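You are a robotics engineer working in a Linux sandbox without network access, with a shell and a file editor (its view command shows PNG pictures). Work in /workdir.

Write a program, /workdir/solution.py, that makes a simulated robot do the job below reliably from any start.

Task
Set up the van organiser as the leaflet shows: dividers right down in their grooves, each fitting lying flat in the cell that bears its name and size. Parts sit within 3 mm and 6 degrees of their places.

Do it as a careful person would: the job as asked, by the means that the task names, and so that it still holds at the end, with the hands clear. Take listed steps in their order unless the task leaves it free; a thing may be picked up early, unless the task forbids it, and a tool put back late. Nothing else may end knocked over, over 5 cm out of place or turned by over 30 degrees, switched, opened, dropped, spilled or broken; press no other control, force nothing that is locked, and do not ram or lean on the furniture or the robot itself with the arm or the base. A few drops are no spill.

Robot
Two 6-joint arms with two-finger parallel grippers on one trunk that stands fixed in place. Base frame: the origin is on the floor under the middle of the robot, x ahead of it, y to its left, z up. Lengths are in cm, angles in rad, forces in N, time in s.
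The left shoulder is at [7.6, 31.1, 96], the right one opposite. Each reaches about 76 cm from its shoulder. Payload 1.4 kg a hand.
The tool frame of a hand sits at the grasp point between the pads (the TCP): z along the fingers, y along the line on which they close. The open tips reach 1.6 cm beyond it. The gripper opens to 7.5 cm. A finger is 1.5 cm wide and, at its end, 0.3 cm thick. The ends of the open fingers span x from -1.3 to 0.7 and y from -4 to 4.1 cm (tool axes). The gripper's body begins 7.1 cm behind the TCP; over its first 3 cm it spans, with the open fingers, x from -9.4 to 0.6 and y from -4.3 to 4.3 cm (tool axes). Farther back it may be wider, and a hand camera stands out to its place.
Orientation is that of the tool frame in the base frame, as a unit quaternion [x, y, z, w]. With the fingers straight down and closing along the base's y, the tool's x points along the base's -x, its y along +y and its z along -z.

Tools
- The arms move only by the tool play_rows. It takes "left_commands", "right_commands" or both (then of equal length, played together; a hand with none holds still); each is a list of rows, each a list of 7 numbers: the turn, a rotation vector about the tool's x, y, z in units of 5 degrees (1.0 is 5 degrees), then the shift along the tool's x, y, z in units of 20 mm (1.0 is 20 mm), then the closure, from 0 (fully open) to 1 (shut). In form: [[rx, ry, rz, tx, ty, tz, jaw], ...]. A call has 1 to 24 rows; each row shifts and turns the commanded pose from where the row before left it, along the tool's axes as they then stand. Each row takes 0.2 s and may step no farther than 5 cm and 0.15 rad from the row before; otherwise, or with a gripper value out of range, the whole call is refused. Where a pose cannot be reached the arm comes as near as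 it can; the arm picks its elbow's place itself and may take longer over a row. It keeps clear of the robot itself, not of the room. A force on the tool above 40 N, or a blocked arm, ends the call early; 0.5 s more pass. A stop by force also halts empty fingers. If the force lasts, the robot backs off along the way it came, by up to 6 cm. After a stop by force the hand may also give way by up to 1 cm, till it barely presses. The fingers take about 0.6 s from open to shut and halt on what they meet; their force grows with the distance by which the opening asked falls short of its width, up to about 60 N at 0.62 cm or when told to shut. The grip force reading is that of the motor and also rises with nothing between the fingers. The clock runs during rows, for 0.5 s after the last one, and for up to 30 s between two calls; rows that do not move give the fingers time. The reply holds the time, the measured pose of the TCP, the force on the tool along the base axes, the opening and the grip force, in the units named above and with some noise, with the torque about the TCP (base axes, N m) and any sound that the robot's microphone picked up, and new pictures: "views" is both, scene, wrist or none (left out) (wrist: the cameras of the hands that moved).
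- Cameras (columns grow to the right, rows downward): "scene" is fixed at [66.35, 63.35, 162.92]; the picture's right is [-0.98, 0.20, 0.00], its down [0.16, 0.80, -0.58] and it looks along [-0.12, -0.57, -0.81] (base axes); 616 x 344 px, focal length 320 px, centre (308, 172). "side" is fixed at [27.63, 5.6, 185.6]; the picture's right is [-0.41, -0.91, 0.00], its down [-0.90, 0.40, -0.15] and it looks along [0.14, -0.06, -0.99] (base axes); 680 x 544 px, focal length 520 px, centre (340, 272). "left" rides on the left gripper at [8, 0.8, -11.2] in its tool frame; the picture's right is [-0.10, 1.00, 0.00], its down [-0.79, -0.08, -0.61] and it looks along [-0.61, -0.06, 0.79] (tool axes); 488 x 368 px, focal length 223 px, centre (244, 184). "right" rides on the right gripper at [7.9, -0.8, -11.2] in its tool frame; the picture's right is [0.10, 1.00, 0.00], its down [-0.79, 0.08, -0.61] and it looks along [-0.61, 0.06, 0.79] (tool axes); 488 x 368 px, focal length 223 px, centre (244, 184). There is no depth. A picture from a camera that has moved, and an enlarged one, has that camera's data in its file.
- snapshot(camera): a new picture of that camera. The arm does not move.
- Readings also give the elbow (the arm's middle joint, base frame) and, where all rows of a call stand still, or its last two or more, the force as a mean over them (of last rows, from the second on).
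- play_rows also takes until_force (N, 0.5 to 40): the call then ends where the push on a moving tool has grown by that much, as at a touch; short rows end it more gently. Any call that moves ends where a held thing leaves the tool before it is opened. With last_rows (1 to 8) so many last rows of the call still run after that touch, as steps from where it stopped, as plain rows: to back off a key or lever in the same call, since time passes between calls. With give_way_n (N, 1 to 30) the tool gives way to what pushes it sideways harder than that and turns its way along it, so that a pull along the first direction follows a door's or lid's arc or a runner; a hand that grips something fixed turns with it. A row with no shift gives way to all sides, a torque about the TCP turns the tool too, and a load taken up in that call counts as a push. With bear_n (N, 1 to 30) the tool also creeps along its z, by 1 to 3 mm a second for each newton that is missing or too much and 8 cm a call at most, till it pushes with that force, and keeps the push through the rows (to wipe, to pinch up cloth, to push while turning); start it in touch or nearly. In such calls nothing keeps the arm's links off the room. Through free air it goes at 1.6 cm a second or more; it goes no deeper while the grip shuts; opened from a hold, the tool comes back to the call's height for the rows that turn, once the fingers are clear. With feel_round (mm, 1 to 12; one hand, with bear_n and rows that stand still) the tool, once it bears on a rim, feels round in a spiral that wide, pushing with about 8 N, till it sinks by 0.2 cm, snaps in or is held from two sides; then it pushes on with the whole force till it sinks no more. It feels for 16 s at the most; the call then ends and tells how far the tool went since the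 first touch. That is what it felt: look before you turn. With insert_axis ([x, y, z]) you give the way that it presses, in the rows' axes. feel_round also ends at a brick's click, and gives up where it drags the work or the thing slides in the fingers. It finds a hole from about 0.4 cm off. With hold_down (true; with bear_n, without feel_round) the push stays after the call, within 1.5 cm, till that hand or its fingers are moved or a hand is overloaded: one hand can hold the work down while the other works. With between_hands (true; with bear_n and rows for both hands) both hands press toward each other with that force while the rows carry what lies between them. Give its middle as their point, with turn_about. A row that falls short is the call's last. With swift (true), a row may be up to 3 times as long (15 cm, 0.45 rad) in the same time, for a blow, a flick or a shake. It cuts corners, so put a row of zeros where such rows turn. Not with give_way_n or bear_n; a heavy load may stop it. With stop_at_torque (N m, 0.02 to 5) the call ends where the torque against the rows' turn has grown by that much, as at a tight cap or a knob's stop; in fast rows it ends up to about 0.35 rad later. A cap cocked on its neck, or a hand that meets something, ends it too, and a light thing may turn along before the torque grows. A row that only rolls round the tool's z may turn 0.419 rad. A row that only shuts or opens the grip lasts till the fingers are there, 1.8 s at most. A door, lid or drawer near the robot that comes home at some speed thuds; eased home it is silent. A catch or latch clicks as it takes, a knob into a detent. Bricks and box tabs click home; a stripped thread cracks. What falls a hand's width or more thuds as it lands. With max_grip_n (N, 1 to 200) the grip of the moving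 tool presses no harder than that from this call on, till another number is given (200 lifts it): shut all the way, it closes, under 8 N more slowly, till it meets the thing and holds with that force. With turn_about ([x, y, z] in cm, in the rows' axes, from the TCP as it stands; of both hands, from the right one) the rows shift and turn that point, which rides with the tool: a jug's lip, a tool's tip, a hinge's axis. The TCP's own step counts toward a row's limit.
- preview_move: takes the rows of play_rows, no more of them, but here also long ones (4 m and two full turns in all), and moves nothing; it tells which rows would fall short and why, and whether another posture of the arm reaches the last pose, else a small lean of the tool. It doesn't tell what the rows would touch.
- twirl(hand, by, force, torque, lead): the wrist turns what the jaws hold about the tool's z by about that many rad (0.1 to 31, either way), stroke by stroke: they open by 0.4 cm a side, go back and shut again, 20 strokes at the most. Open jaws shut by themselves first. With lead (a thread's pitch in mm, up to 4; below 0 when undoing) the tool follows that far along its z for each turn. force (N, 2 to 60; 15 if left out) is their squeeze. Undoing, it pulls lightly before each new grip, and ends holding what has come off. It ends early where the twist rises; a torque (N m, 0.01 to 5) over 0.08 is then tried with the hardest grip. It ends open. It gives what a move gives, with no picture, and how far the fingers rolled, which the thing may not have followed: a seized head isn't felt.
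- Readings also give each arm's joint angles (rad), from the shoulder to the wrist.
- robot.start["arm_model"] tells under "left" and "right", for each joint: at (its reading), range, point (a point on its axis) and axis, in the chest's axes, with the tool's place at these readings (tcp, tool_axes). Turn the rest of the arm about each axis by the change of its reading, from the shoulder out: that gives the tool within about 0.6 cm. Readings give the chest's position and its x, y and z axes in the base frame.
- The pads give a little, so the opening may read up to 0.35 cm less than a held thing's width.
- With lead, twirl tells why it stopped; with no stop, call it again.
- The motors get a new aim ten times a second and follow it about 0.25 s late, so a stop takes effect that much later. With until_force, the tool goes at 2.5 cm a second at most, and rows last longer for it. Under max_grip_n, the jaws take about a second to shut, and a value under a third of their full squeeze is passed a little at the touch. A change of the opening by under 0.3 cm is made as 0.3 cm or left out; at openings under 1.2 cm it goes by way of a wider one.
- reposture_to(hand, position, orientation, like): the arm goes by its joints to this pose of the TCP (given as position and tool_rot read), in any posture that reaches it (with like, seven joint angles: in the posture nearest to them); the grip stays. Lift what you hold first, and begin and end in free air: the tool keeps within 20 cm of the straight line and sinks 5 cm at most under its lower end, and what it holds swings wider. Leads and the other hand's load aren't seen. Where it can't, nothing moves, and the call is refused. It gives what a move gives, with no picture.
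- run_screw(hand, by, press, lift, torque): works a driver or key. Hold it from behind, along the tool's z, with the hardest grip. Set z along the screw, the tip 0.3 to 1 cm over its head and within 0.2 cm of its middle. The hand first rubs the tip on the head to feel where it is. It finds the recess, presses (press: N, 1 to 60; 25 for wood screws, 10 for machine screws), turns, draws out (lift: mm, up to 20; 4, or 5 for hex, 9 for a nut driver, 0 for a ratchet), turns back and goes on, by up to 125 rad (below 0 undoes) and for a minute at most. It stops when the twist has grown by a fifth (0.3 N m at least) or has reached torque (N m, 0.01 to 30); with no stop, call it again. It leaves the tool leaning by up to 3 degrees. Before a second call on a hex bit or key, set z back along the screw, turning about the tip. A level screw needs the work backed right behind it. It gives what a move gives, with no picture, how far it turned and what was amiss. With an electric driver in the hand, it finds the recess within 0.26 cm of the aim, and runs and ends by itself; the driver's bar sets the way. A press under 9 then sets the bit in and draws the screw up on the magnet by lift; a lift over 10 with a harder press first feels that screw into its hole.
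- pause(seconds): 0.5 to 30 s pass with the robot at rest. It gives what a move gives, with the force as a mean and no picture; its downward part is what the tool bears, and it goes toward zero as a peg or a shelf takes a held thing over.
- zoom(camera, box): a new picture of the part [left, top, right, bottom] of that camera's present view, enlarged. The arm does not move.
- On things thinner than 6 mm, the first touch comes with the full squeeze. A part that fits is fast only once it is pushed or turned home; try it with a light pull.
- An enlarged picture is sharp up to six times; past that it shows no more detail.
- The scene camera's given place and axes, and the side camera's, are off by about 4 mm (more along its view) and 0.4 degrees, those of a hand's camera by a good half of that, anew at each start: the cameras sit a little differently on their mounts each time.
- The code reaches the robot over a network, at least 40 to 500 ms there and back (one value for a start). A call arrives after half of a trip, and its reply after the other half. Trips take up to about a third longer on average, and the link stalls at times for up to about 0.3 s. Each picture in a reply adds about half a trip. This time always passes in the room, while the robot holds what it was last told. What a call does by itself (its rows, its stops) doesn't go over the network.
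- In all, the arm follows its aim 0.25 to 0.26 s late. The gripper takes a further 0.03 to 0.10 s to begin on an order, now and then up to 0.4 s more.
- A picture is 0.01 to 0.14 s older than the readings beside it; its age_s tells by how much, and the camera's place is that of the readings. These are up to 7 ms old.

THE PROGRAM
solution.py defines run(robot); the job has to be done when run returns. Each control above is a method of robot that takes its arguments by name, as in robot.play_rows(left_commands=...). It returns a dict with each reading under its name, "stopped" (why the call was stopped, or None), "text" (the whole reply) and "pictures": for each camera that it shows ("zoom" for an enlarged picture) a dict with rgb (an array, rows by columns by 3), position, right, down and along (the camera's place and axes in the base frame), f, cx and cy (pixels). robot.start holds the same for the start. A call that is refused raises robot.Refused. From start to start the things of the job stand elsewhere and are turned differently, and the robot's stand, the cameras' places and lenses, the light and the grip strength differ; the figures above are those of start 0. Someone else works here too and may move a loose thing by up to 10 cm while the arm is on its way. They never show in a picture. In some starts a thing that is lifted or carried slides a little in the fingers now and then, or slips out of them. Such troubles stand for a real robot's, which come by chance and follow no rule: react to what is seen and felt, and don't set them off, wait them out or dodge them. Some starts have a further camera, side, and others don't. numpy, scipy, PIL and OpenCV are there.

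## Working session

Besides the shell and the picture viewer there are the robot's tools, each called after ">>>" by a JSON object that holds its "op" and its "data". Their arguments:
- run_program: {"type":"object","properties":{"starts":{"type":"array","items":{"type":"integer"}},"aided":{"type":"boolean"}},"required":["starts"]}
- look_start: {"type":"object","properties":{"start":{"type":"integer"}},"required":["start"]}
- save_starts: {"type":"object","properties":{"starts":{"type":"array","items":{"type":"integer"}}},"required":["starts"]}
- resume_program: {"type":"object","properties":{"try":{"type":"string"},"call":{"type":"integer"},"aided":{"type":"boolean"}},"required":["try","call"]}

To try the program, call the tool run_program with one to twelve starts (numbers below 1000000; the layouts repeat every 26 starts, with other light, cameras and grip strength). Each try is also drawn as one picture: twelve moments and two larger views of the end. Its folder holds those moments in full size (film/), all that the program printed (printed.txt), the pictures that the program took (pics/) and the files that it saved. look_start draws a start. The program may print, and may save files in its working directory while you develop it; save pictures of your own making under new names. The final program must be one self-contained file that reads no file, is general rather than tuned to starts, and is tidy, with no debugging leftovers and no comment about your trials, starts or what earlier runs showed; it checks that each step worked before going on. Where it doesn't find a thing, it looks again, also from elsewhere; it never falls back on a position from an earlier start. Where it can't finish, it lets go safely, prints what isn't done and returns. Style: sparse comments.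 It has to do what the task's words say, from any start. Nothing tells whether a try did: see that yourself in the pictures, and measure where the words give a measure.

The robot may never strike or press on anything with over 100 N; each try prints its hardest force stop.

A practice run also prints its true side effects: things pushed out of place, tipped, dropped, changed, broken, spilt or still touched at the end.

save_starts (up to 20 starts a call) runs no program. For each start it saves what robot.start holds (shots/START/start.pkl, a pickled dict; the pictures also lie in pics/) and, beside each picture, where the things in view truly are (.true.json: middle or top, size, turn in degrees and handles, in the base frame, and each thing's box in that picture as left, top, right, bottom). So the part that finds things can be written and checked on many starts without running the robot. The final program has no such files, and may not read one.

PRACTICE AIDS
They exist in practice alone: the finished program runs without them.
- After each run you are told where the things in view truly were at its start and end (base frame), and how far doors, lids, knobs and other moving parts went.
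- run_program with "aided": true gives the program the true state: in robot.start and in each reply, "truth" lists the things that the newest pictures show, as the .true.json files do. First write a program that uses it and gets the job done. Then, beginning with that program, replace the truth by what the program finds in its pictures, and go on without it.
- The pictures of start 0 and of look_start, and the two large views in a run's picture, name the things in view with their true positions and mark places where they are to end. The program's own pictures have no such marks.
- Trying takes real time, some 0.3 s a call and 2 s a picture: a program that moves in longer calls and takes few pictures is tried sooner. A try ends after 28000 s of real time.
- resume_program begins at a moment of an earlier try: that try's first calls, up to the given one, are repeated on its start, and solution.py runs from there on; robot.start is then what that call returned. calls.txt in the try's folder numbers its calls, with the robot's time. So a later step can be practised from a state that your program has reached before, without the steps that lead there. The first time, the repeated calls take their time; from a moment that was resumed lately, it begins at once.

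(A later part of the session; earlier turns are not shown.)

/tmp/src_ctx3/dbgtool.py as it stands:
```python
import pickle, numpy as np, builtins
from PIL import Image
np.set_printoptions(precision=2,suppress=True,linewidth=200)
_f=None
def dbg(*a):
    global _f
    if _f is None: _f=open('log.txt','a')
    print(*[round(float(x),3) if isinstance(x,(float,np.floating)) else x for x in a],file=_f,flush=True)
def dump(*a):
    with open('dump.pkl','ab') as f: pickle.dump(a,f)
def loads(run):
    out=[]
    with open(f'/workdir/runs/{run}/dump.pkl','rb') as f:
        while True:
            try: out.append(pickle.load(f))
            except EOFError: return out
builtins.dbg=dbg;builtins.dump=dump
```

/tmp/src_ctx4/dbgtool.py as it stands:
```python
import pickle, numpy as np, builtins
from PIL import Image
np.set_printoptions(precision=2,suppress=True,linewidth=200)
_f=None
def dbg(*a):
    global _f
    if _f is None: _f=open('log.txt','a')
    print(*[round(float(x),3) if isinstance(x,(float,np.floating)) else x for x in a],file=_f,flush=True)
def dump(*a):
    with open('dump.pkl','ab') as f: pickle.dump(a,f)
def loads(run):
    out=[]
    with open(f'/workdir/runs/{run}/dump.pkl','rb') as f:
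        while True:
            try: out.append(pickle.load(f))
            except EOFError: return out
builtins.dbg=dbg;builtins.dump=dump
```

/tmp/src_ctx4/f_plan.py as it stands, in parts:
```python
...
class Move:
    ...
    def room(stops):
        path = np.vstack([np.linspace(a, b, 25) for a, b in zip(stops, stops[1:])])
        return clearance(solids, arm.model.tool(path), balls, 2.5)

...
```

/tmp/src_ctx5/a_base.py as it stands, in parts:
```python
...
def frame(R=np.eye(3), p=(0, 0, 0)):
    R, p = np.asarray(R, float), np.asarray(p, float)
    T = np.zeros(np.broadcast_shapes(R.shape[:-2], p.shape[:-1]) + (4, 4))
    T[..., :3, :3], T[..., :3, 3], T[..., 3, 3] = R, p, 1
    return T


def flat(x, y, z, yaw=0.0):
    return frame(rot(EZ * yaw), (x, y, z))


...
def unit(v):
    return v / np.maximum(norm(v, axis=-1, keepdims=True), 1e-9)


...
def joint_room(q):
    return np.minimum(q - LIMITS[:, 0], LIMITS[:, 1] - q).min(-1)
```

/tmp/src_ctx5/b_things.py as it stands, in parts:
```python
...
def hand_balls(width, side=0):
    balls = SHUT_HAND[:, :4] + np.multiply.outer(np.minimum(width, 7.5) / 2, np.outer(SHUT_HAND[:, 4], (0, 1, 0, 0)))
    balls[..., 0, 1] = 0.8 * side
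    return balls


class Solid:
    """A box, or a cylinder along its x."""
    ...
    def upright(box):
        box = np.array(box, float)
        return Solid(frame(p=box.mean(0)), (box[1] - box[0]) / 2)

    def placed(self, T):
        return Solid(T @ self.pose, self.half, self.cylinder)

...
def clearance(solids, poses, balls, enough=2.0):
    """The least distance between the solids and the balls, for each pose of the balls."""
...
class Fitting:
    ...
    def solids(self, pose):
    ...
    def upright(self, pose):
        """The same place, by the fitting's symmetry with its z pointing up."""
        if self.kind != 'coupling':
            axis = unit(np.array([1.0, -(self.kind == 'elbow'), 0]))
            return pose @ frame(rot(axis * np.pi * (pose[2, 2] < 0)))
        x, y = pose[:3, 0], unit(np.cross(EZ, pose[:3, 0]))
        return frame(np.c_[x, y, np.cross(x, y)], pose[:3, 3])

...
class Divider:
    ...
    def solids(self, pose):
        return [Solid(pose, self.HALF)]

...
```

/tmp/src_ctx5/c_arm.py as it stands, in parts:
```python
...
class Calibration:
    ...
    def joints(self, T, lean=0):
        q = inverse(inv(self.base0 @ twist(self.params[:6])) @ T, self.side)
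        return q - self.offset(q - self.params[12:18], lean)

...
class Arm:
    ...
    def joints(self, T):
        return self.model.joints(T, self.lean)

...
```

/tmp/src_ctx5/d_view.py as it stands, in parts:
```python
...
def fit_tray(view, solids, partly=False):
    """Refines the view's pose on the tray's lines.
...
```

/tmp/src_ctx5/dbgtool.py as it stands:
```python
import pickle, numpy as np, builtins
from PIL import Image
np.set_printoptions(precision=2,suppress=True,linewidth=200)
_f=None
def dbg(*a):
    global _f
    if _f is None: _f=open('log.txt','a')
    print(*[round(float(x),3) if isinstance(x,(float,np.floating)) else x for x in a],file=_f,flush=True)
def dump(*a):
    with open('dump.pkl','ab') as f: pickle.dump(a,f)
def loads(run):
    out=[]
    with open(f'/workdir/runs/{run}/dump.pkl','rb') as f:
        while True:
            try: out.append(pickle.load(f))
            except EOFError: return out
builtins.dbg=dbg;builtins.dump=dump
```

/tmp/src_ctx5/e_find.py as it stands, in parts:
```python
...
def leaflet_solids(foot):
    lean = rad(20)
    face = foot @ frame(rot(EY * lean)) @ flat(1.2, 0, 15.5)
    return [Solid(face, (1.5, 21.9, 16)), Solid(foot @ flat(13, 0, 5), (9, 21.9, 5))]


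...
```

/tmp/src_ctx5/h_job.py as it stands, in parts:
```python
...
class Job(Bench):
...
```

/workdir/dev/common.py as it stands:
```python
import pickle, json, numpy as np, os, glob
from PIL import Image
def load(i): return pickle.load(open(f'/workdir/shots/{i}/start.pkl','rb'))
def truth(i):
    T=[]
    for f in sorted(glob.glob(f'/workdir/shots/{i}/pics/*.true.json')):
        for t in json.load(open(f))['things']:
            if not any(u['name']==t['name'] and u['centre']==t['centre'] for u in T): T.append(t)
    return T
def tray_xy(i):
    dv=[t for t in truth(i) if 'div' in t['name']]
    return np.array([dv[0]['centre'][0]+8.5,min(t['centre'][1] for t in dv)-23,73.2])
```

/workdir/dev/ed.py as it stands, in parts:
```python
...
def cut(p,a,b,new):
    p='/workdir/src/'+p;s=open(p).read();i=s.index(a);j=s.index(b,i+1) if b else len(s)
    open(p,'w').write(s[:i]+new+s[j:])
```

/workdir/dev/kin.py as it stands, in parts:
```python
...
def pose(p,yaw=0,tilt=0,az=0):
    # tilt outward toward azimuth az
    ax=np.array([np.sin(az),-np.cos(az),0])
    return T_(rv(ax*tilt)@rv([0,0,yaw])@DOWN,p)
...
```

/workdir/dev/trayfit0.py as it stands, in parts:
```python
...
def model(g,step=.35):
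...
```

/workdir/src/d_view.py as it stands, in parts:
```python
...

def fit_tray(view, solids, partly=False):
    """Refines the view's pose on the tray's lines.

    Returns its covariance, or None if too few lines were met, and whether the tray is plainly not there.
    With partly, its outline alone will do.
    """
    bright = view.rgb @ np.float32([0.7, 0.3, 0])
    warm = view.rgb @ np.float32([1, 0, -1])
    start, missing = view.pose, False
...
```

```bash
cd /workdir; sed -n 45,130p runs/019_start22/log.txt | cut -c1-190; sed -n 190,232p runs/019_start4/log.txt | cut -c1-190
```

```text
PUT divider left 0.8 from [-8.5 23.   1.8] to [  5.  -12.    2.2] w 0.2 z [ 0.72 -0.   -0.7 ] 199.9
      look left [-5.28 -1.53  0.54] [  0   0 108 134] 
    5 home divider 0.88 d [ 0.   0.3  0.   0.3  0.  -0.3] ERR [-0.3  0.8 -0.2] yaw -0.4 tilt 0/0
      look left [-0.34 -0.12  0.64] [  0   0  97 118] 
    6 home divider 0.87 d [ 0.1  0.3  0.1  0.2  0.  -0.1] ERR [-0.3  1.1 -0.1] yaw -0.5 tilt 1/0
    at [-0.1 -0.3  0.5  0.2 -0.  -0.1]
    shut 0.13 0.2 [-0.4 -0.2  0.7  0.1 -0.2 -0.1]
      look left [2.1  0.03 0.55] [114 114 174 190] 
      look right [0.51 0.56 0.07] [281 302 430 452] 
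    7 grip divider 0.97 d [ 3.   0.   0.4 -0.  -0.7 -0. ] ERR [ 0.4 -0.3 -0.3] yaw -0.1 tilt 2/2 tray [1.2 0. ] -0.2/0
      look left [ 0.02 -0.12  0.5 ] [ 27  27  88 109] 
      look right [ 0.58  1.01 -0.21] [211 215 343 350] 
    8 grip divider 0.97 d [-0.  -0.  -0.7 -0.   0.3 -0. ] ERR [ 0.4  0.7 -0.7] yaw 0.1 tilt 4/4 tray [1.2 0.3] -0.3/0
    slot 0.4 [ 0.9 -1.1  3.9] [ 0.2 -0.2  0. ] [1.3, -1.6, 3.5] ERR [ 1.2  1.8 -0. ] yaw -0.4 tilt 5/5 tray [1.2 0.3] -0.3/0
    slot 0.42 [ 3.6 -2.3  1.3] [ 0.3 -0.6 -0.5] [8.2, -6.0, -2.5] ERR [ 0.7  0.  -0.5] yaw -0.2 tilt 6/6 tray [1.2 0.3] -0.3/0
    slot 1.3 [ 5.1 -3.   6.3] [ 0.5 -1.2 -0.9] [2.3, -1.5, 5.0] ERR [ 0.3 -0.4 -0.8] yaw -0.1 tilt 6/6 tray [1.2 0.3] -0.3/0
    slot 2.3 [ 6.9 -9.9 17. ] [ 0.7 -2.9 -0.8] [-14.8, 10.6, 3.3] ERR [ 0.1  0.6 -1.7] yaw -0.2 tilt 3/3 tray [1.2 0.3] -0.3/0
      look left [0.87 0.17 1.08] [ 39  45  85 123] 
      look right [-0.27  1.66  0.03] [193 195 319 322] 
    9 grip divider 0.98 d [ 0.1  0.   0.6 -0.  -0.1 -0. ] ERR [ 0.3  0.7 -0.3] yaw -0.2 tilt 3/3 tray [0.9 0.7] -0.4/0
    ends [  5.85 -10.17  31.19   5.71  -9.72  36.23]
TROUBLE placing divider the divider is not in its groove
      look left [-0.54 -0.27 -0.99] [ 99 101 147 179] 
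      look right [ 0.34  2.76 -0.08] [243 249 385 393] 
    10 grip divider 0.94 d [ 0.   0.   0.6 -0.  -0.  -0. ] ERR [0.8 0.1 0.3] yaw -0.6 tilt 1/1 tray [1.1 0.8] -0.3/0
      look left [ 0.13  0.23 -0.09] [ 39  47  93 128] 
      look right [ 0.31  2.75 -0.12] [221 227 353 361] 
    11 grip divider 0.97 d [ 0.2 -0.  -1.  -0.  -0.1 -0. ] ERR [ 0.3  1.3 -0.1] yaw -0.4 tilt 4/4 tray [1.  0.9] -0.3/0
    slot 0.4 [-0.8  0.7 -1.5] [ 0.2 -0.5 -0.3] [3.3, -2.7, 1.5] ERR [ 0.1  0.5 -3.2] yaw -0.3 tilt 6/6 tray [1.  0.9] -0.3/0
    slot 0.42 [0.1 0.8 1.5] [0.  0.3 0. ] [1.0, -1.4, 3.1] ERR [ 0.   1.4 -3.1] yaw -0.4 tilt 5/5 tray [1.  0.9] -0.3/0
    slot 1.3 [ 1.8 -0.8  6.6] [ 0.2 -0.4 -0.4] [0.3, 1.1, 5.0] ERR [-0.2  0.2 -1.1] yaw -0.2 tilt 5/5 tray [1.  0.9] -0.3/0
    slot 2.3 [ 1.4 -0.6  5.4] [-0.4 -1.  -0.1] [-14.0, 10.7, 2.3] ERR [-0.2  0.3 -0.9] yaw 0.1 tilt 1/1 tray [1.  0.9] -0.3/0
      look left [0.53 0.65 0.24] [ 50  50 102 127] 
      look right [0.14 2.44 0.29] [192 197 318 329] 
    12 grip divider 0.97 d [-0.  -0.  -0.1 -0.   0.2 -0. ] ERR [ 0.2  0.9 -0.8] yaw 0.1 tilt 1/1 tray [0.9 0.8] -0.3/0
    ends [-0.23  0.09 18.5  -0.24  0.83 19.91]
      look left [1.46 2.02 0.6 ] [221 222 290 291] 
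      look left [-2.71  1.64 -1.86] [332 351 385 435] 
    13 inspect divider 1.00 d [ 0.2  0.2  0.1 -0.1  0.2  0.3] ERR [ 2.4 -0.8  0.1] yaw 0.3 tilt 0/0 tray [ 1.7 -1. ] -0.0/0
    14 inspect divider 1.00 d [ 0.2  0.2  0.1 -0.1  0.2  0.3] ERR [ 2.4 -0.8  0.1] yaw 0.3 tilt 0/0 tray [ 1.7 -1. ] -0.0/0
DONE divider 1 320.1
      look left no tray  
      look left [ 2.05 -1.22 -7.17] [42 42 77 79] 
    15 inspect divider 0.95 d [-0.6  1.1  0.4  0.2  0.  -0.1] ERR [-0.6  1.1  0.4] yaw -0.1 tilt 0/0
    16 inspect divider 0.95 d [-0.6  1.1  0.4  0.2  0.  -0.1] ERR [-0.6  1.1  0.4] yaw -0.1 tilt 0/0
PUT divider left 0.3 from [-8.6 26.5  1.8] to [ 5.1 -3.   2.2] w 0.2 z [ 0.56  0.   -0.83] 333.1
      look left [-1.44  0.27  1.1 ] [ 68 130 164 245] 
    17 home divider 0.93 d [ 0.3  0.2  0.3 -0.5  0.1 -0. ] ERR [-0.3  1.4  0.7] yaw -0.2 tilt 0/0
      look left [-1.09  0.33  0.31] [ 33  45 109 145] 
    18 home divider 0.89 d [ 0.1  0.1  0.1  0.2 -0.   0. ] ERR [-0.2  1.5  0.9] yaw -0.2 tilt 0/0
    at [ 0.6 -0.   0.2 -0.1  0.1  0.1]
    shut 0.13 0.2 [ 0.5  0.3  0.3  0.   0.1 -0.1]
      look left [ 0.31  0.08 -0.02] [148 149 209 230] 
      look right [0.68 0.86 0.08] [316 322 441 449] 
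    19 grip divider 0.97 d [ 0.5  0.   0.1  0.  -0.3  0. ] ERR [0.9 0.3 0.3] yaw -0.4 tilt 1/1 tray [ 0.8 -0.1] -0.2/0
      look left [ 0.54 -0.59 -0.26] [125 126 181 206] 
      look right [0.39 1.31 0.15] [287 296 401 411] 
    20 grip divider 0.96 d [-0.4  0.  -0.2  0.   0.3  0. ] ERR [0.6 0.4 0.2] yaw -0.3 tilt 5/4 tray [0.3 0.2] -0.2/0
    slot 0.4 [-0.9  0.7 -2.9] [-0.1 -0.  -0.1] [-2.0, 0.9, -2.5] ERR [ 0.   0.9 -1. ] yaw -0.1 tilt 5/5 tray [0.3 0.2] -0.2/0
    slot 0.42 [-0.3  0.5 -0.8] [-0.1  0.2 -0.1] [-0.4, 1.9, -4.4] ERR [-0.5 -0.3 -1.2] yaw -0.0 tilt 5/5 tray [2.3 0.2] -0.2/0
    slot 1.3 [ 2.  -0.5  5.4] [ 0.1 -0.3 -0.2] [1.2, -0.5, 4.2] ERR [ 0.  -0.3 -1.4] yaw -0.1 tilt 5/5 tray [2.3 0.2] -0.2/0
    slot 2.3 [10.4 -7.  17.3] [ 0.6 -2.9 -0.5] [-15.5, 7.8, 3.6] ERR [ 0.1  0.4 -1.4] yaw -0.1 tilt 3/3 tray [2.3 0.2] -0.2/0
      look left [ 2.16 -0.32  1.35] [117 118 169 193] 
      look right [1.64 1.36 0.12] [279 289 385 396] 
    21 grip divider 0.97 d [ 0.6  0.  -0.1  0.  -0.   0. ] ERR [ 1.6  0.6 -0.1] yaw -0.0 tilt 3/3 tray [1.4 0.6] -0.3/0
    ends [10.91 -7.25 31.26 10.76 -6.75 36.57]
TROUBLE placing divider the divider is not in its groove
      look left [ 0.07 -0.38 -0.98] [139 141 194 223] 
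      look right [ 1.55  1.47 -0.3 ] [313 319 437 447] 
    22 grip divider 0.96 d [0.1 0.  0.4 0.  0.  0. ] ERR [2.  0.6 0.3] yaw -0.2 tilt 0/0 tray [1.2 0.8] -0.3/0
      look left [ 0.75  0.4  -0.4 ] [126 128 185 208] 
      look right [0.97 1.52 0.13] [286 300 408 425] 
    23 grip divider 0.97 d [-0.5  0.  -0.5  0.  -0.1  0. ] ERR [ 0.8  1.  -0.6] yaw 0.2 tilt 5/5 tray [0.7 0.9] -0.4/0
    slot 0.4 [-0.2 -0.2 -0.6] [0.2 0.2 0.2] [1.9, -0.7, 1.5] ERR [1.1 0.2 0.2] yaw -0.6 tilt 5/5 tray [0.7 0.9] -0.4/0
    slot 0.42 [ 0.7 -0.  -1.1] [ 0.1  0.5 -0. ] [-3.2, 2.6, -3.7] ERR [ 1.   0.6 -0.8] yaw -0.4 tilt 4/4 tray [0.7 0.9] -0.4/0
    slot 1.3 [ 2.3 -0.1  1.9] [ 0.1 -0.1 -0.1] [14.8, -7.1, -2.5] ERR [0.7 0.6 1. ] yaw -0.3 tilt 5/5 tray [0.7 0.9] -0.4/0
    slot 2.3 [ 1.6 -0.5  4.3] [-0.4 -0.9 -0.2] [-16.2, 9.3, 0.4] ERR [ 0.4  0.3 -0.2] yaw 0.0 tilt 1/1 tray [0.7 0.9] -0.4/0
      look left [0.29 0.59 0.41] [141 141 180 214] 
      look right [0.33 1.67 0.15] [259 264 382 388] 
    24 grip divider 0.98 d [-0.2  0.  -0.1  0.   0.1  0. ] ERR [0.1 0.6 0.1] yaw 0.0 tilt 1/1 tray [0.4 0.6] -0.4/0
    ends [-0.35  0.   17.52 -0.36  0.66 18.59]
      look left [1.38 1.   0.23] [287 289 377 382] 
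      look left [0.97 0.87 1.59] [418 421 511 514] 
    25 inspect divider 0.89 d [-0.   0.3  0.3 -0.1 -0.1  0.5] ERR [-0.2  0.   0.3] yaw 0.2 tilt 0/0 tray [-0.5 -0. ] -0.3/0
    26 inspect divider 0.89 d [-0.   0.3  0.3 -0.1 -0.1  0.5] ERR [-0.2  0.   0.3] yaw 0.2 tilt 0/0 tray [-0.5 -0. ] -0.3/0
DONE divider 1 432.9
PUT divider left 0.2 from [-8.5 36.7  2. ] to [-5.2  2.8  2.2] w 0.2 z [ 0.44  0.   -0.9 ] 681.3
      look left [-0.09  2.76  1.56] [ 22  33  99 113] 
    48 home divider 0.92 d [-0.2  0.2 -0.3  0.1  0.   0. ] ERR [-0.5  1.2  1.4] yaw 0.1 tilt 0/0
      look left [-0.98  0.85 -0.65] [ 1  1 71 76] 
    49 home divider 0.95 d [-0.3  0.5 -0.3 -0.  -0.1 -0. ] ERR [-0.8  1.7  1.1] yaw 0.1 tilt 0/0
    at [ 1.4  0.1  0.7 -0.2 -0.1  0.2]
    shut 0.13 0.2 [ 0.7 -0.   0.3 -0.1 -0.2  0.3]
      look left [-0.11 -0.23  0.18] [246 257 375 392] 
      look right [ 0.93 -2.29 -0.02] [155 174 232 276] 
    50 grip divider 0.96 d [ 1.4  0.   1.3  0.  -0.3  0. ] ERR [0.2 0.3 0.1] yaw 0.1 tilt 1/1 tray [ 0.1 -0. ] 0.2/0
      look left [-0.09 -0.43 -0.08] [192 207 321 349] 
      look right [-0.53 -0.4  -0.36] [141 142 230 235] 
    51 grip divider 1.00 d [-0.5  0.  -0.2  0.  -0.4 -0. ] ERR [ 0.3  0.6 -0.6] yaw 0.2 tilt 5/4 tray [-0.   0.4] 0.2/0
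    slot 0.4 [ 1.6 -0.4 -0.1] [ 0.  -0.3 -0.1] [-1.7, 2.9, 2.4] ERR [ 0.1  2.  -0.9] yaw 0.3 tilt 5/5 tray [-0.   0.4] 0.2/0
    slot 0.42 [ 4.9 -2.4 -1.1] [ 0.4 -0.6 -0.3] [0.0, 0.0, -3.0] ERR [0.1 1.1 0.2] yaw 0.2 tilt 6/5 tray [-0.   0.4] 0.2/0
    slot 1.3 [ 4.9 -2.5  3.1] [ 0.3 -0.9 -0.3] [1.8, -0.2, 3.2] ERR [-0.7  0.1 -1.2] yaw 0.3 tilt 6/6 tray [-0.   0.4] 0.2/0
    slot 2.3 [12.3 -7.3 17.4] [ 0.6 -2.9 -0.5] [-11.6, 9.2, 4.2] ERR [-0.4  1.4 -1.3] yaw 0.3 tilt 3/3 tray [-0.   0.4] 0.2/0
      look left [ 0.28 -0.18  0.77] [196 206 309 332] 
      look right [ 0.78 -0.49  0.59] [133 140 233 244] 
    52 grip divider 1.00 d [0.3 0.  0.2 0.  0.3 0. ] ERR [ 0.8  1.  -0.2] yaw 0.5 tilt 3/3 tray [0.5 0.2] 0.1/0
    ends [10.86 -7.71 31.44 10.74 -7.08 36.22]
TROUBLE placing divider the divider is not in its groove
      look left [-1.   -0.4  -0.31] [231 248 367 393] 
      look right [ 0.86 -0.72  0.23] [159 171 254 276] 
    53 grip divider 0.94 d [ 0.2  0.   0.4 -0.  -0.1 -0. ] ERR [ 1.   1.2 -0.3] yaw -0.1 tilt 0/0 tray [0.6 0.6] 0.1/0
      look left [ 0.35  0.35 -0.47] [198 210 323 350] 
      look right [ 0.95 -0.41  0.39] [138 142 233 241] 
    54 grip divider 1.00 d [-0.2  0.  -0.4 -0.   0.1 -0. ] ERR [ 0.5  1.4 -0.6] yaw 0.4 tilt 5/5 tray [0.5 0.6] 0.2/0
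    slot 0.4 [-0.6 -0.9  0.5] [-0.1 -0.   0.1] [-0.7, 0.6, 3.6] ERR [ 0.6  0.4 -0.5] yaw 0.1 tilt 5/5 tray [0.5 0.6] 0.2/0
STOP left None "clock: 750.8\nleft_position: [50.16, -0.31, 80.73]\nleft_tool_rot: [0.006, 0.964, 0.018, 0.265]\nleft_wrist_force: [6.2, -4.8, -2.7]\nleft_torque: [0.11, -0.01, -0.07]\nleft_
    slot 0.42 [ 2.8 -0.6  2.7] [-0.1  0.1  0.1] [-5.3, 4.1, -2.1] ERR [1.9 1.8 0.3] yaw 0.1 tilt 5/5 tray [0.5 0.6] 0.2/0
    slot 1.3 [1.6 0.3 2.2] [ 0.1 -0.2 -0.1] [3.7, -2.5, 1.8] ERR [-0.1  1.8 -0.7] yaw 0.2 tilt 5/5 tray [0.5 0.6] 0.2/0
    slot 2.3 [1.6 0.7 2.3] [ 0.2 -0.2 -0.1] [-13.1, 8.5, 1.0] ERR [ 0.4  1.3 -0.7] yaw 0.2 tilt 0/0 tray [0.5 0.6] 0.2/0
      look left [-0.06  0.07  0.3 ] [165 179 291 324] 
      look right [ 0.98 -0.05  0.67] [115 129 196 221] 
    55 grip divider 0.92 d [ 0.3  0.  -0.1  0.   0.   0. ] ERR [ 0.8  0.9 -0.4] yaw 0.2 tilt 0/0 tray [0.7 0.4] 0.3/0
    ends [-0.18  0.75 15.41 -0.19  0.53 15.73]
      look left [ 0.73 -1.01 -0.09] [237 237 323 323] 
      look left [-1.1   1.35 -0.62] [240 243 321 324] 
    56 inspect divider 0.77 d [-0.5  0.2  0.3 -0.6 -0.2  0.1] ERR [0.8 0.3 0.3] yaw 0.3 tilt 1/0 tray [0.9 0.3] 0.3/0
    57 inspect divider 0.77 d [-0.5  0.2  0.3 -0.6 -0.2  0.1] ERR [0.8 0.3 0.3] yaw 0.3 tilt 1/0 tray [0.9 0.3] 0.3/0
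DONE divider 1 778.6
      look left no tray  
```

```bash
cd /workdir; sed -n 436,460p runs/019_start22/log.txt | cut -c1-190; ls dev; ls runs/019_start22/film; ls runs/019_start22/n | tail -3; cat dev/ns.py
```

```text
    122 inspect cross 15 0.82 d [-0.7  0.4 -0.   0.   0.  -0.4] ERR [ 0.8 -0.2 -0.4] yaw -0.3 tilt 0/0 tray [ 0.4 -0.4] 0.1/0
DONE cross 15 1 1375.0
      look right no tray  
    123 inspect tee 15 0.85 d [-0.6  0.7 -0.   0.1 -0.  -0. ] ERR [-0.7 -2.9 -0.4] yaw -0.1 tilt 0/0
TROUBLE tee 15 the hands cannot get at the tee 15
      look right no tray  
    124 inspect tee 15 0.84 d [-0.8 -0.4  0.   0.  -0.  -0.1] ERR [-1.5 -2.5 -0.4] yaw -0.2 tilt 0/0
TROUBLE tee 15 the hands cannot get at the tee 15
      look right no tray  
    125 inspect tee 15 0.80 d [-0.6  1.1  0.  -0.   0.   0.2] ERR [-0.8 -1.4 -0.4] yaw -0.0 tilt 0/0
TROUBLE tee 15 the hands cannot get at the tee 15
      look right no tray  
    126 inspect tee 15 0.84 d [ 2.   0.1 -0.   0.   0.  -0.2] ERR [ 0.2 -3.1 -0.4] yaw -0.2 tilt 0/0
TROUBLE tee 15 the hands cannot get at the tee 15
      look right no tray  
    127 inspect tee 15 0.82 d [-0.6 -1.   0.  -0.  -0.   0.1] ERR [-0.9 -3.1 -0.4] yaw -0.1 tilt 0/0
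TROUBLE tee 15 the hands cannot get at the tee 15
__pycache__
aik.py
ba.py
build.py
cal.pkl
cal1.py
cal2.pkl
cal2.py
cal3.py
common.py
data.py
ed.py
ex.py
h1.py
kin.py
log.txt
mont.py
ns.py
prof.py
q1.py
rig.py
t1.py
t10.py
t11.py
t2.py
t3.py
t4.py
t5.py
t6.py
t7.py
t8.py
t9.py
trayfit0.py
vis0.py
wrap.py
00_0s.png
01_45s.png
02_96s.png
03_148s.png
04_234s.png
05_326s.png
06_499s.png
07_690s.png
08_850s.png
09_995s.png
10_1229s.png
11_1428s.png
125.jpg
126.jpg
127.jpg
import sys;from data import *
run=sys.argv[1];ns=[]
for a in sys.argv[2:]: ns+=list(range(int(a.split('-')[0]),int(a.split('-')[-1])+1))
ims=[np.array(Image.open(f'/workdir/runs/{run}/n/{n:03d}.jpg').resize((488,368))) for n in ns]
sheet(ims,min(4,len(ims)),'a',1 if len(ims)>2 else 1.6)
```

View /workdir/runs/019_start22/film.png

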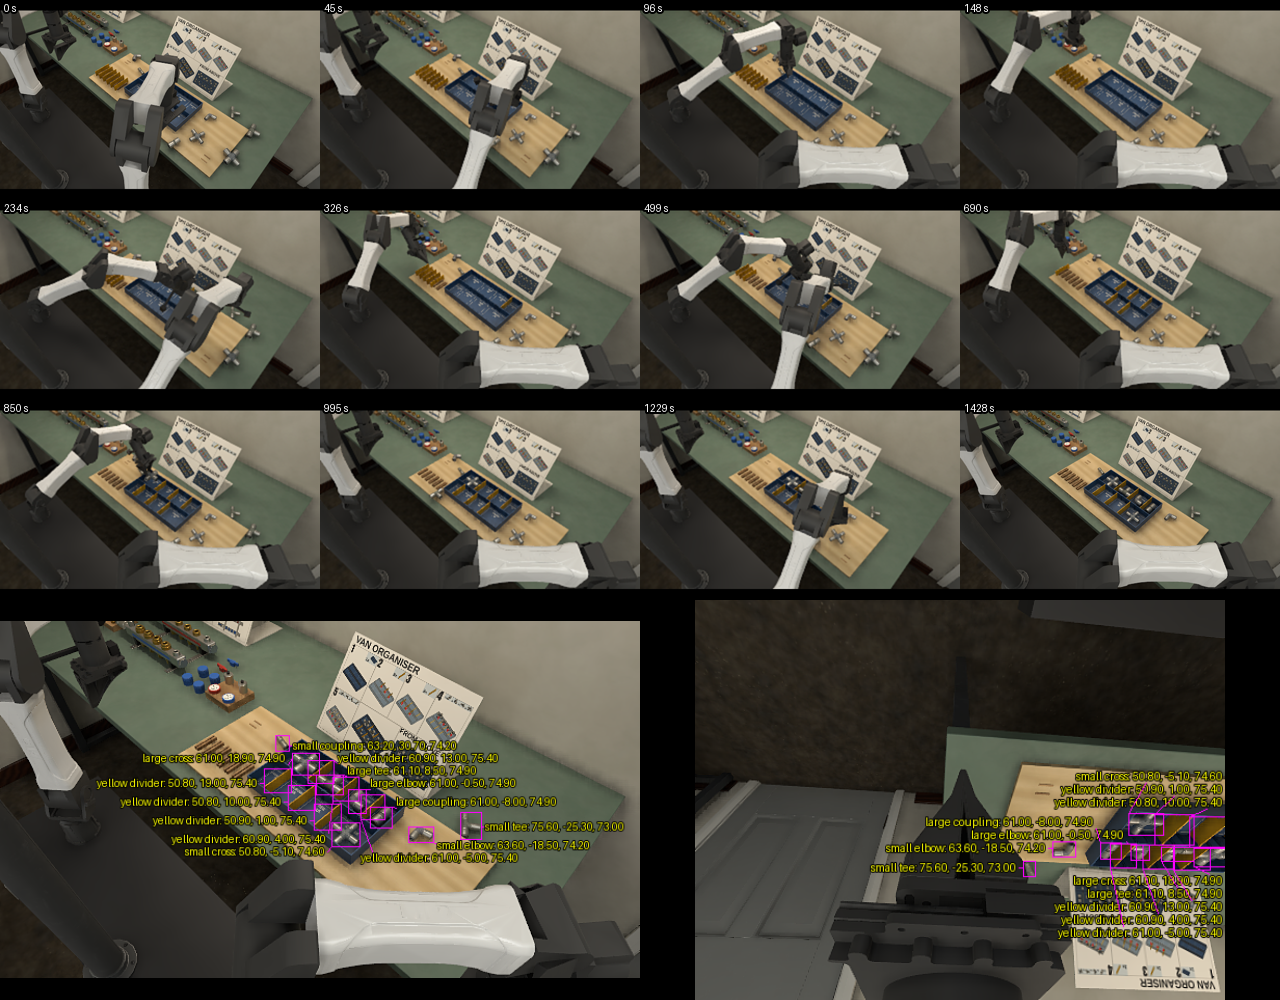

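```bash
cd /workdir/dev; head -50 t9.py; grep -l plan_move *.py; cat data.py | head -60
```

```text
from t4 import *
L=[e for e in loads('010_start6') if e[0]=='view' and e[1]];o=tray_xy(6);ims=[]
for e in L:
    if e[1][:2] not in('pr','ov','ou'): continue
    v=View(e[3],e[4]@e[5],e[5],e[6]);im=v.rgb.copy()
    D=[Divider(flat(*(np.array(t['centre'])-o),rad(t['yaw']+90))) for t in e[7] if 'div' in t['name']]
    for d in D:
        oth=FIXED[:5]+[s for x in D if x is not d for s in x.solids(x.pose)]
        P0=d.pose@twist(np.array([.3,.2,0,0,0,.02]))
        P,sh=fit_part(d,P0,v,oth,YELLOW,np.array([1,.5,.2,.05,.05,.1]));print(e[1],d.pose[:3,3].round(1),(untwist(inv(d.pose)@P)*[10,10,10,57,57,57]).round(1),round(sh,2),np.round(cover(d,d.pose,[v],oth),2))
        pts,uv,n,k=edges_in_view(v,d.edges(P,v.eye),oth)
        for u in uv: cv2.circle(im,tuple(int(x) for x in (u-.5)*8),4,(255,0,0),-1,cv2.LINE_AA,3)
    ims+=[im,np.dstack([v.yellow*127+128]*3)]
sheet(ims[:12],4,'a',1)
t2.py
import sys; sys.path[:0]=['/workdir/src','/workdir/dev']
from dbgtool import *
from d_view import *
from common import tray_xy
def views(run,tags):
    out=[]
    for e in loads(run):
        if e[0] in tags:
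            v=View(e[1],e[2],e[3],e[4]);v.tag=e[0];v.truth=e[5];v.extra=e[6:];v.width=e[4];out.append(v)
    return out
def sheet(ims,cols,name='a',scale=1):
    ims=[np.clip(i,0,255).astype(np.uint8) for i in ims];ims+=[ims[0]*0]*(-len(ims)%cols)
    im=Image.fromarray(np.vstack([np.hstack(ims[i:i+cols]) for i in range(0,len(ims),cols)]))
    im.resize((int(im.width*scale),int(im.height*scale)),Image.LANCZOS).save(f'/workdir/view/{name}.png')
```

```bash
cd /workdir/dev; cat t2.py; cat common.py; ls ../shots | head -40
```

```text
import sys,time; sys.path[:0]=['/workdir/src','/workdir/dev']
from dbgtool import *
from d_view import *
from f_plan import *
from common import load,tray_xy,truth
def from_truth(f,t,o):
    c=np.array(t['centre'])-o;yaw=rad(t['yaw'])+{'tee':np.pi/2,'elbow':np.pi/2}.get(f.kind,0);R=rot(EZ*yaw)
    if 35>t['tilt']>3 and not (f.kind=='coupling' and (c[2]<0 or c[0]<13)) and c[2]>.2:
        d=c[:2]-np.clip(c[:2],BOARD[0,:2]+3,BOARD[1,:2]-3);d=unit(np.r_[d,0])
        if f.kind=='coupling': d=R[:,0]*np.sign(R[:,0]@d+1e-9)
        R=rot(np.cross(EZ,d)*rad(t['tilt']))@R
    return frame(R,c-R@f.middle)
FIXED=[Solid.upright(b) for b in [*WALLS,BOARD,TABLE,NEIGHBOURS,[[-10,-18,0],[10,18,FLOOR]],*RAILS]]
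if __name__=='__main__':
  class R: pass
  F={(k,s):Fitting(k,s) for s in(22,15) for k in CELLS};print([len(f.grasps.cost) for f in F.values()],len(hand_balls(3)))
  for st in map(int,sys.argv[1:]):
    r=R();r.start=load(st);o=tray_xy(st);arms=[Arm(r,h,inv(flat(*o))) for h in('left','right')];out=[];t0=time.time()
    for (k,s),f in F.items(): f.pose=from_truth(f,[t for t in truth(st) if t['name']==('large ' if s==22 else 'small ')+k][0],o)
    D=[Divider(flat(-8.5,23+3.4*k,1.8)) for k in range(6)];parts=D+list(F.values());rng=np.random.default_rng(0)
    for d,t in zip(D,[groove(1,y) for y in FAR_GROOVES[::-1]]+[groove(-1,y) for y in NEAR_GROOVES[::-1]]): d.target=t
    for p in parts:
        sol=FIXED+[s for q in parts if q is not p for s in q.solids(q.pose)];w=p.name[:2]+p.name[-2:-1]+':'
        stages=(lambda:[groove(-1,y) for y in(9,6,0,-3,-9)]) if p in D else (lambda:free_places(p,sol,arms,rng))
        for n in range(4):
            m=plan_move(arms,p,p.target,sol,stages)
            if m.arm is None: w+='FAIL';break
            w+=m.arm.name[0].upper()+'%.0f'%m.cost;p.pose=m.place
            if m.final: break
        p.pose=p.target;out.append(w)
    print(st,o[:2].round(),' '.join(out),round(time.time()-t0),flush=True)
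import pickle, json, numpy as np, os, glob
from PIL import Image
def load(i): return pickle.load(open(f'/workdir/shots/{i}/start.pkl','rb'))
def truth(i):
    T=[]
    for f in sorted(glob.glob(f'/workdir/shots/{i}/pics/*.true.json')):
        for t in json.load(open(f))['things']:
            if not any(u['name']==t['name'] and u['centre']==t['centre'] for u in T): T.append(t)
    return T
def tray_xy(i):
    dv=[t for t in truth(i) if 'div' in t['name']]
    return np.array([dv[0]['centre'][0]+8.5,min(t['centre'][1] for t in dv)-23,73.2])
0
1
10
11
12
13
14
15
16
17
18
19
2
20
21
22
23
24
25
26
27
28
29
3
30
31
32
33
34
35
36
37
38
39
4
5
6
7
8
9
```

```bash
cd /workdir/dev; cat > p1.py <<'EOF'
import sys,time; sys.path[:0]=['/workdir/src','/workdir/dev']
from dbgtool import *
from h_job import *
from common import load,tray_xy,truth
def from_truth(f,t,o):
    c=np.array(t['centre'])-o;yaw=rad(t['yaw'])+{'tee':np.pi/2,'elbow':np.pi/2}.get(f.kind,0);R=rot(EZ*yaw)
    if 35>t['tilt']>3 and not (f.kind=='coupling' and (c[2]<0 or c[0]<13)) and c[2]>.2:
        d=c[:2]-np.clip(c[:2],BOARD[0,:2]+3,BOARD[1,:2]-3);d=unit(np.r_[d,0])
        if f.kind=='coupling': d=R[:,0]*np.sign(R[:,0]@d+1e-9)
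        R=rot(np.cross(EZ,d)*rad(t['tilt']))@R
    return frame(R,c-R@f.middle)
class R: pass
def make(st):
    r=R();r.start=load(st);o=tray_xy(st);J=Job(r)
    for a in J.arms: a.model.base0=inv(flat(*o))
    J.trunk=[Solid.upright(TRUNK).placed(inv(flat(*o)))]
    J.leaflet=leaflet_solids(flat(19,0,-1.2))
    for f in J.fittings: f.pose=from_truth(f,[t for t in truth(st) if t['name']==('large ' if f.size==22 else 'small ')+f.kind][0],o)
    for d,y in zip(J.dividers,RACK_Y): d.pose=flat(RACK_X,y,1.8)
    return J
if __name__=='__main__':
    J=make(22);f=J.fittings[5];print(f.name,f.pose.round(2))
    for p in J.parts[:11]: p.pose=p.target
    arm=J.arms[1];g=f.grasps;tools=f.pose@g.pose;q=arm.joints(tools);room=joint_room(q)
    free=clearance(J.solids(f),tools,hand_balls(g.width+PLAY,arm.side),1.0)
    for i in np.argsort(-np.where(free>0,room,-9))[:8]: print(round(room[i],3),round(free[i],2),q[i],tools[i][:3,2],g.width[i].round(1),g.cost[i].round(1))
    print()
    for i in np.argsort(-room)[:8]: print(round(room[i],3),round(free[i],2),q[i],tools[i][:3,2],g.width[i].round(1),g.cost[i].round(1))
    print(J.arms[1].reply['arm_model']['right'] if 'arm_model' in J.arms[1].reply else '')
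EOF
python3 p1.py
```

```text
tee 15 [[  0.52   0.86   0.    18.58]
 [ -0.86   0.52   0.   -31.11]
 [  0.     0.     1.    -0.2 ]
 [  0.     0.     0.     1.  ]]
0.072 0.24 [ 0.01  1.51  0.49  0.27  1.25 -0.45] [ 0.72  0.32 -0.62] 4.6 5.6
0.005 0.03 [-0.    1.55  0.43  0.3   1.2  -0.42] [ 0.71  0.36 -0.6 ] 4.6 4.6
-0.002 0.02 [-0.01  1.55  0.42  0.3   1.19 -0.41] [ 0.71  0.37 -0.6 ] 4.6 4.8
-0.076 0.13 [-0.01  1.55  0.34  0.52  1.18 -0.4 ] [ 0.62  0.38 -0.69] 1.9 2.3
-0.092 0.22 [-0.    1.59  0.33  0.37  1.21 -0.43] [ 0.7   0.35 -0.62] 4.6 4.4
-0.14 0.21 [-0.    1.62  0.28  0.39  1.2  -0.42] [ 0.7   0.36 -0.61] 4.6 4.5
-0.179 0.24 [-0.09  1.61  0.24  1.71  1.2   0.89] [-0.35  0.39 -0.85] 1.9 1.7
-0.179 0.15 [-0.1   1.62  0.24  1.7   1.12  0.84] [-0.32  0.47 -0.82] 1.9 1.0

0.843 -0.95 [ 0.08  1.21  1.28 -0.36  1.46 -0.66] [ 0.83  0.17 -0.53] 1.9 4.4
0.819 -2.39 [-0.01  1.23  1.28 -0.43  1.19 -0.46] [ 0.81  0.37 -0.45] 1.9 3.7
0.817 -2.43 [-0.    1.23  1.28 -0.45  1.21 -0.49] [ 0.82  0.35 -0.44] 1.9 3.0
0.815 -0.88 [ 0.06  1.23  1.24 -0.36  1.38 -0.61] [ 0.83  0.23 -0.51] 1.9 2.3
0.813 -2.43 [-0.    1.24  1.31 -0.53  1.2  -0.5 ] [ 0.84  0.36 -0.41] 1.9 3.3
0.811 -2.38 [-0.02  1.24  1.3  -0.51  1.14 -0.43] [ 0.82  0.4  -0.4 ] 1.9 4.2
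0.806 -0.92 [ 0.02  1.22  1.23 -0.3   1.3  -0.53] [ 0.8   0.29 -0.53] 1.9 3.4
0.805 -2.4 [-0.    1.24  1.33 -0.59  1.2  -0.51] [ 0.85  0.36 -0.38] 1.9 3.4
{'at': [0.51714, 0.233, 0.0, 1.55422, 1.33902, 1.55055, 0.50772], 'range': [[-2.58309, 3.01942], [-1.53589, 2.05949], [0.0, 0.0], [0.03491, 3.05433], [-1.53589, 1.53589], [0.03491, 3.10669], [-2.05949, 2.05949]], 'point': [[6.0, -30.0, -4.09], [7.74, -29.01, 0.0], [7.74, -29.01, 0.0], [13.03, -26.0, 25.69], [34.95, -13.53, 26.29], [38.49, -11.52, 18.95], [35.07, -13.39, 15.36]], 'axis': [[0.0, 0.0, 1.0], [-0.4944, 0.8692, 0.0], [0.0, 0.0, 0.0], [-0.4944, 0.8692, 0.0], [-0.4944, 0.8692, 0.0], [-0.8691, -0.4943, -0.0154], [0.0034, 0.0252, -0.9997]], 'slides': [False, False, False, False, False, False, False], 'tcp': [30.71, -13.1, 2.25], 'tool_axes': [[-1.0, -0.0095, -0.0037], [-0.0095, 0.9996, 0.0252], [0.0034, 0.0252, -0.9997]]}
```

```bash
cd /workdir; python3 - <<'EOF'
import sys; sys.path.insert(0,'dev')
from ed import *
cut('d_view','def fit_tray(view, solids, partly=False):','@@END@@' ,'') if False else None
EOF
cat dev/ed.py
```

```text
def sub(p,*pairs):
    p='/workdir/src/'+p;s=open(p).read()
    for a,b in zip(pairs[::2],pairs[1::2]):
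        assert s.count(a)==1,(p,a,s.count(a));s=s.replace(a,b)
    open(p,'w').write(s)
def cut(p,a,b,new):
    p='/workdir/src/'+p;s=open(p).read();i=s.index(a);j=s.index(b,i+1) if b else len(s)
    open(p,'w').write(s[:i]+new+s[j:])
```

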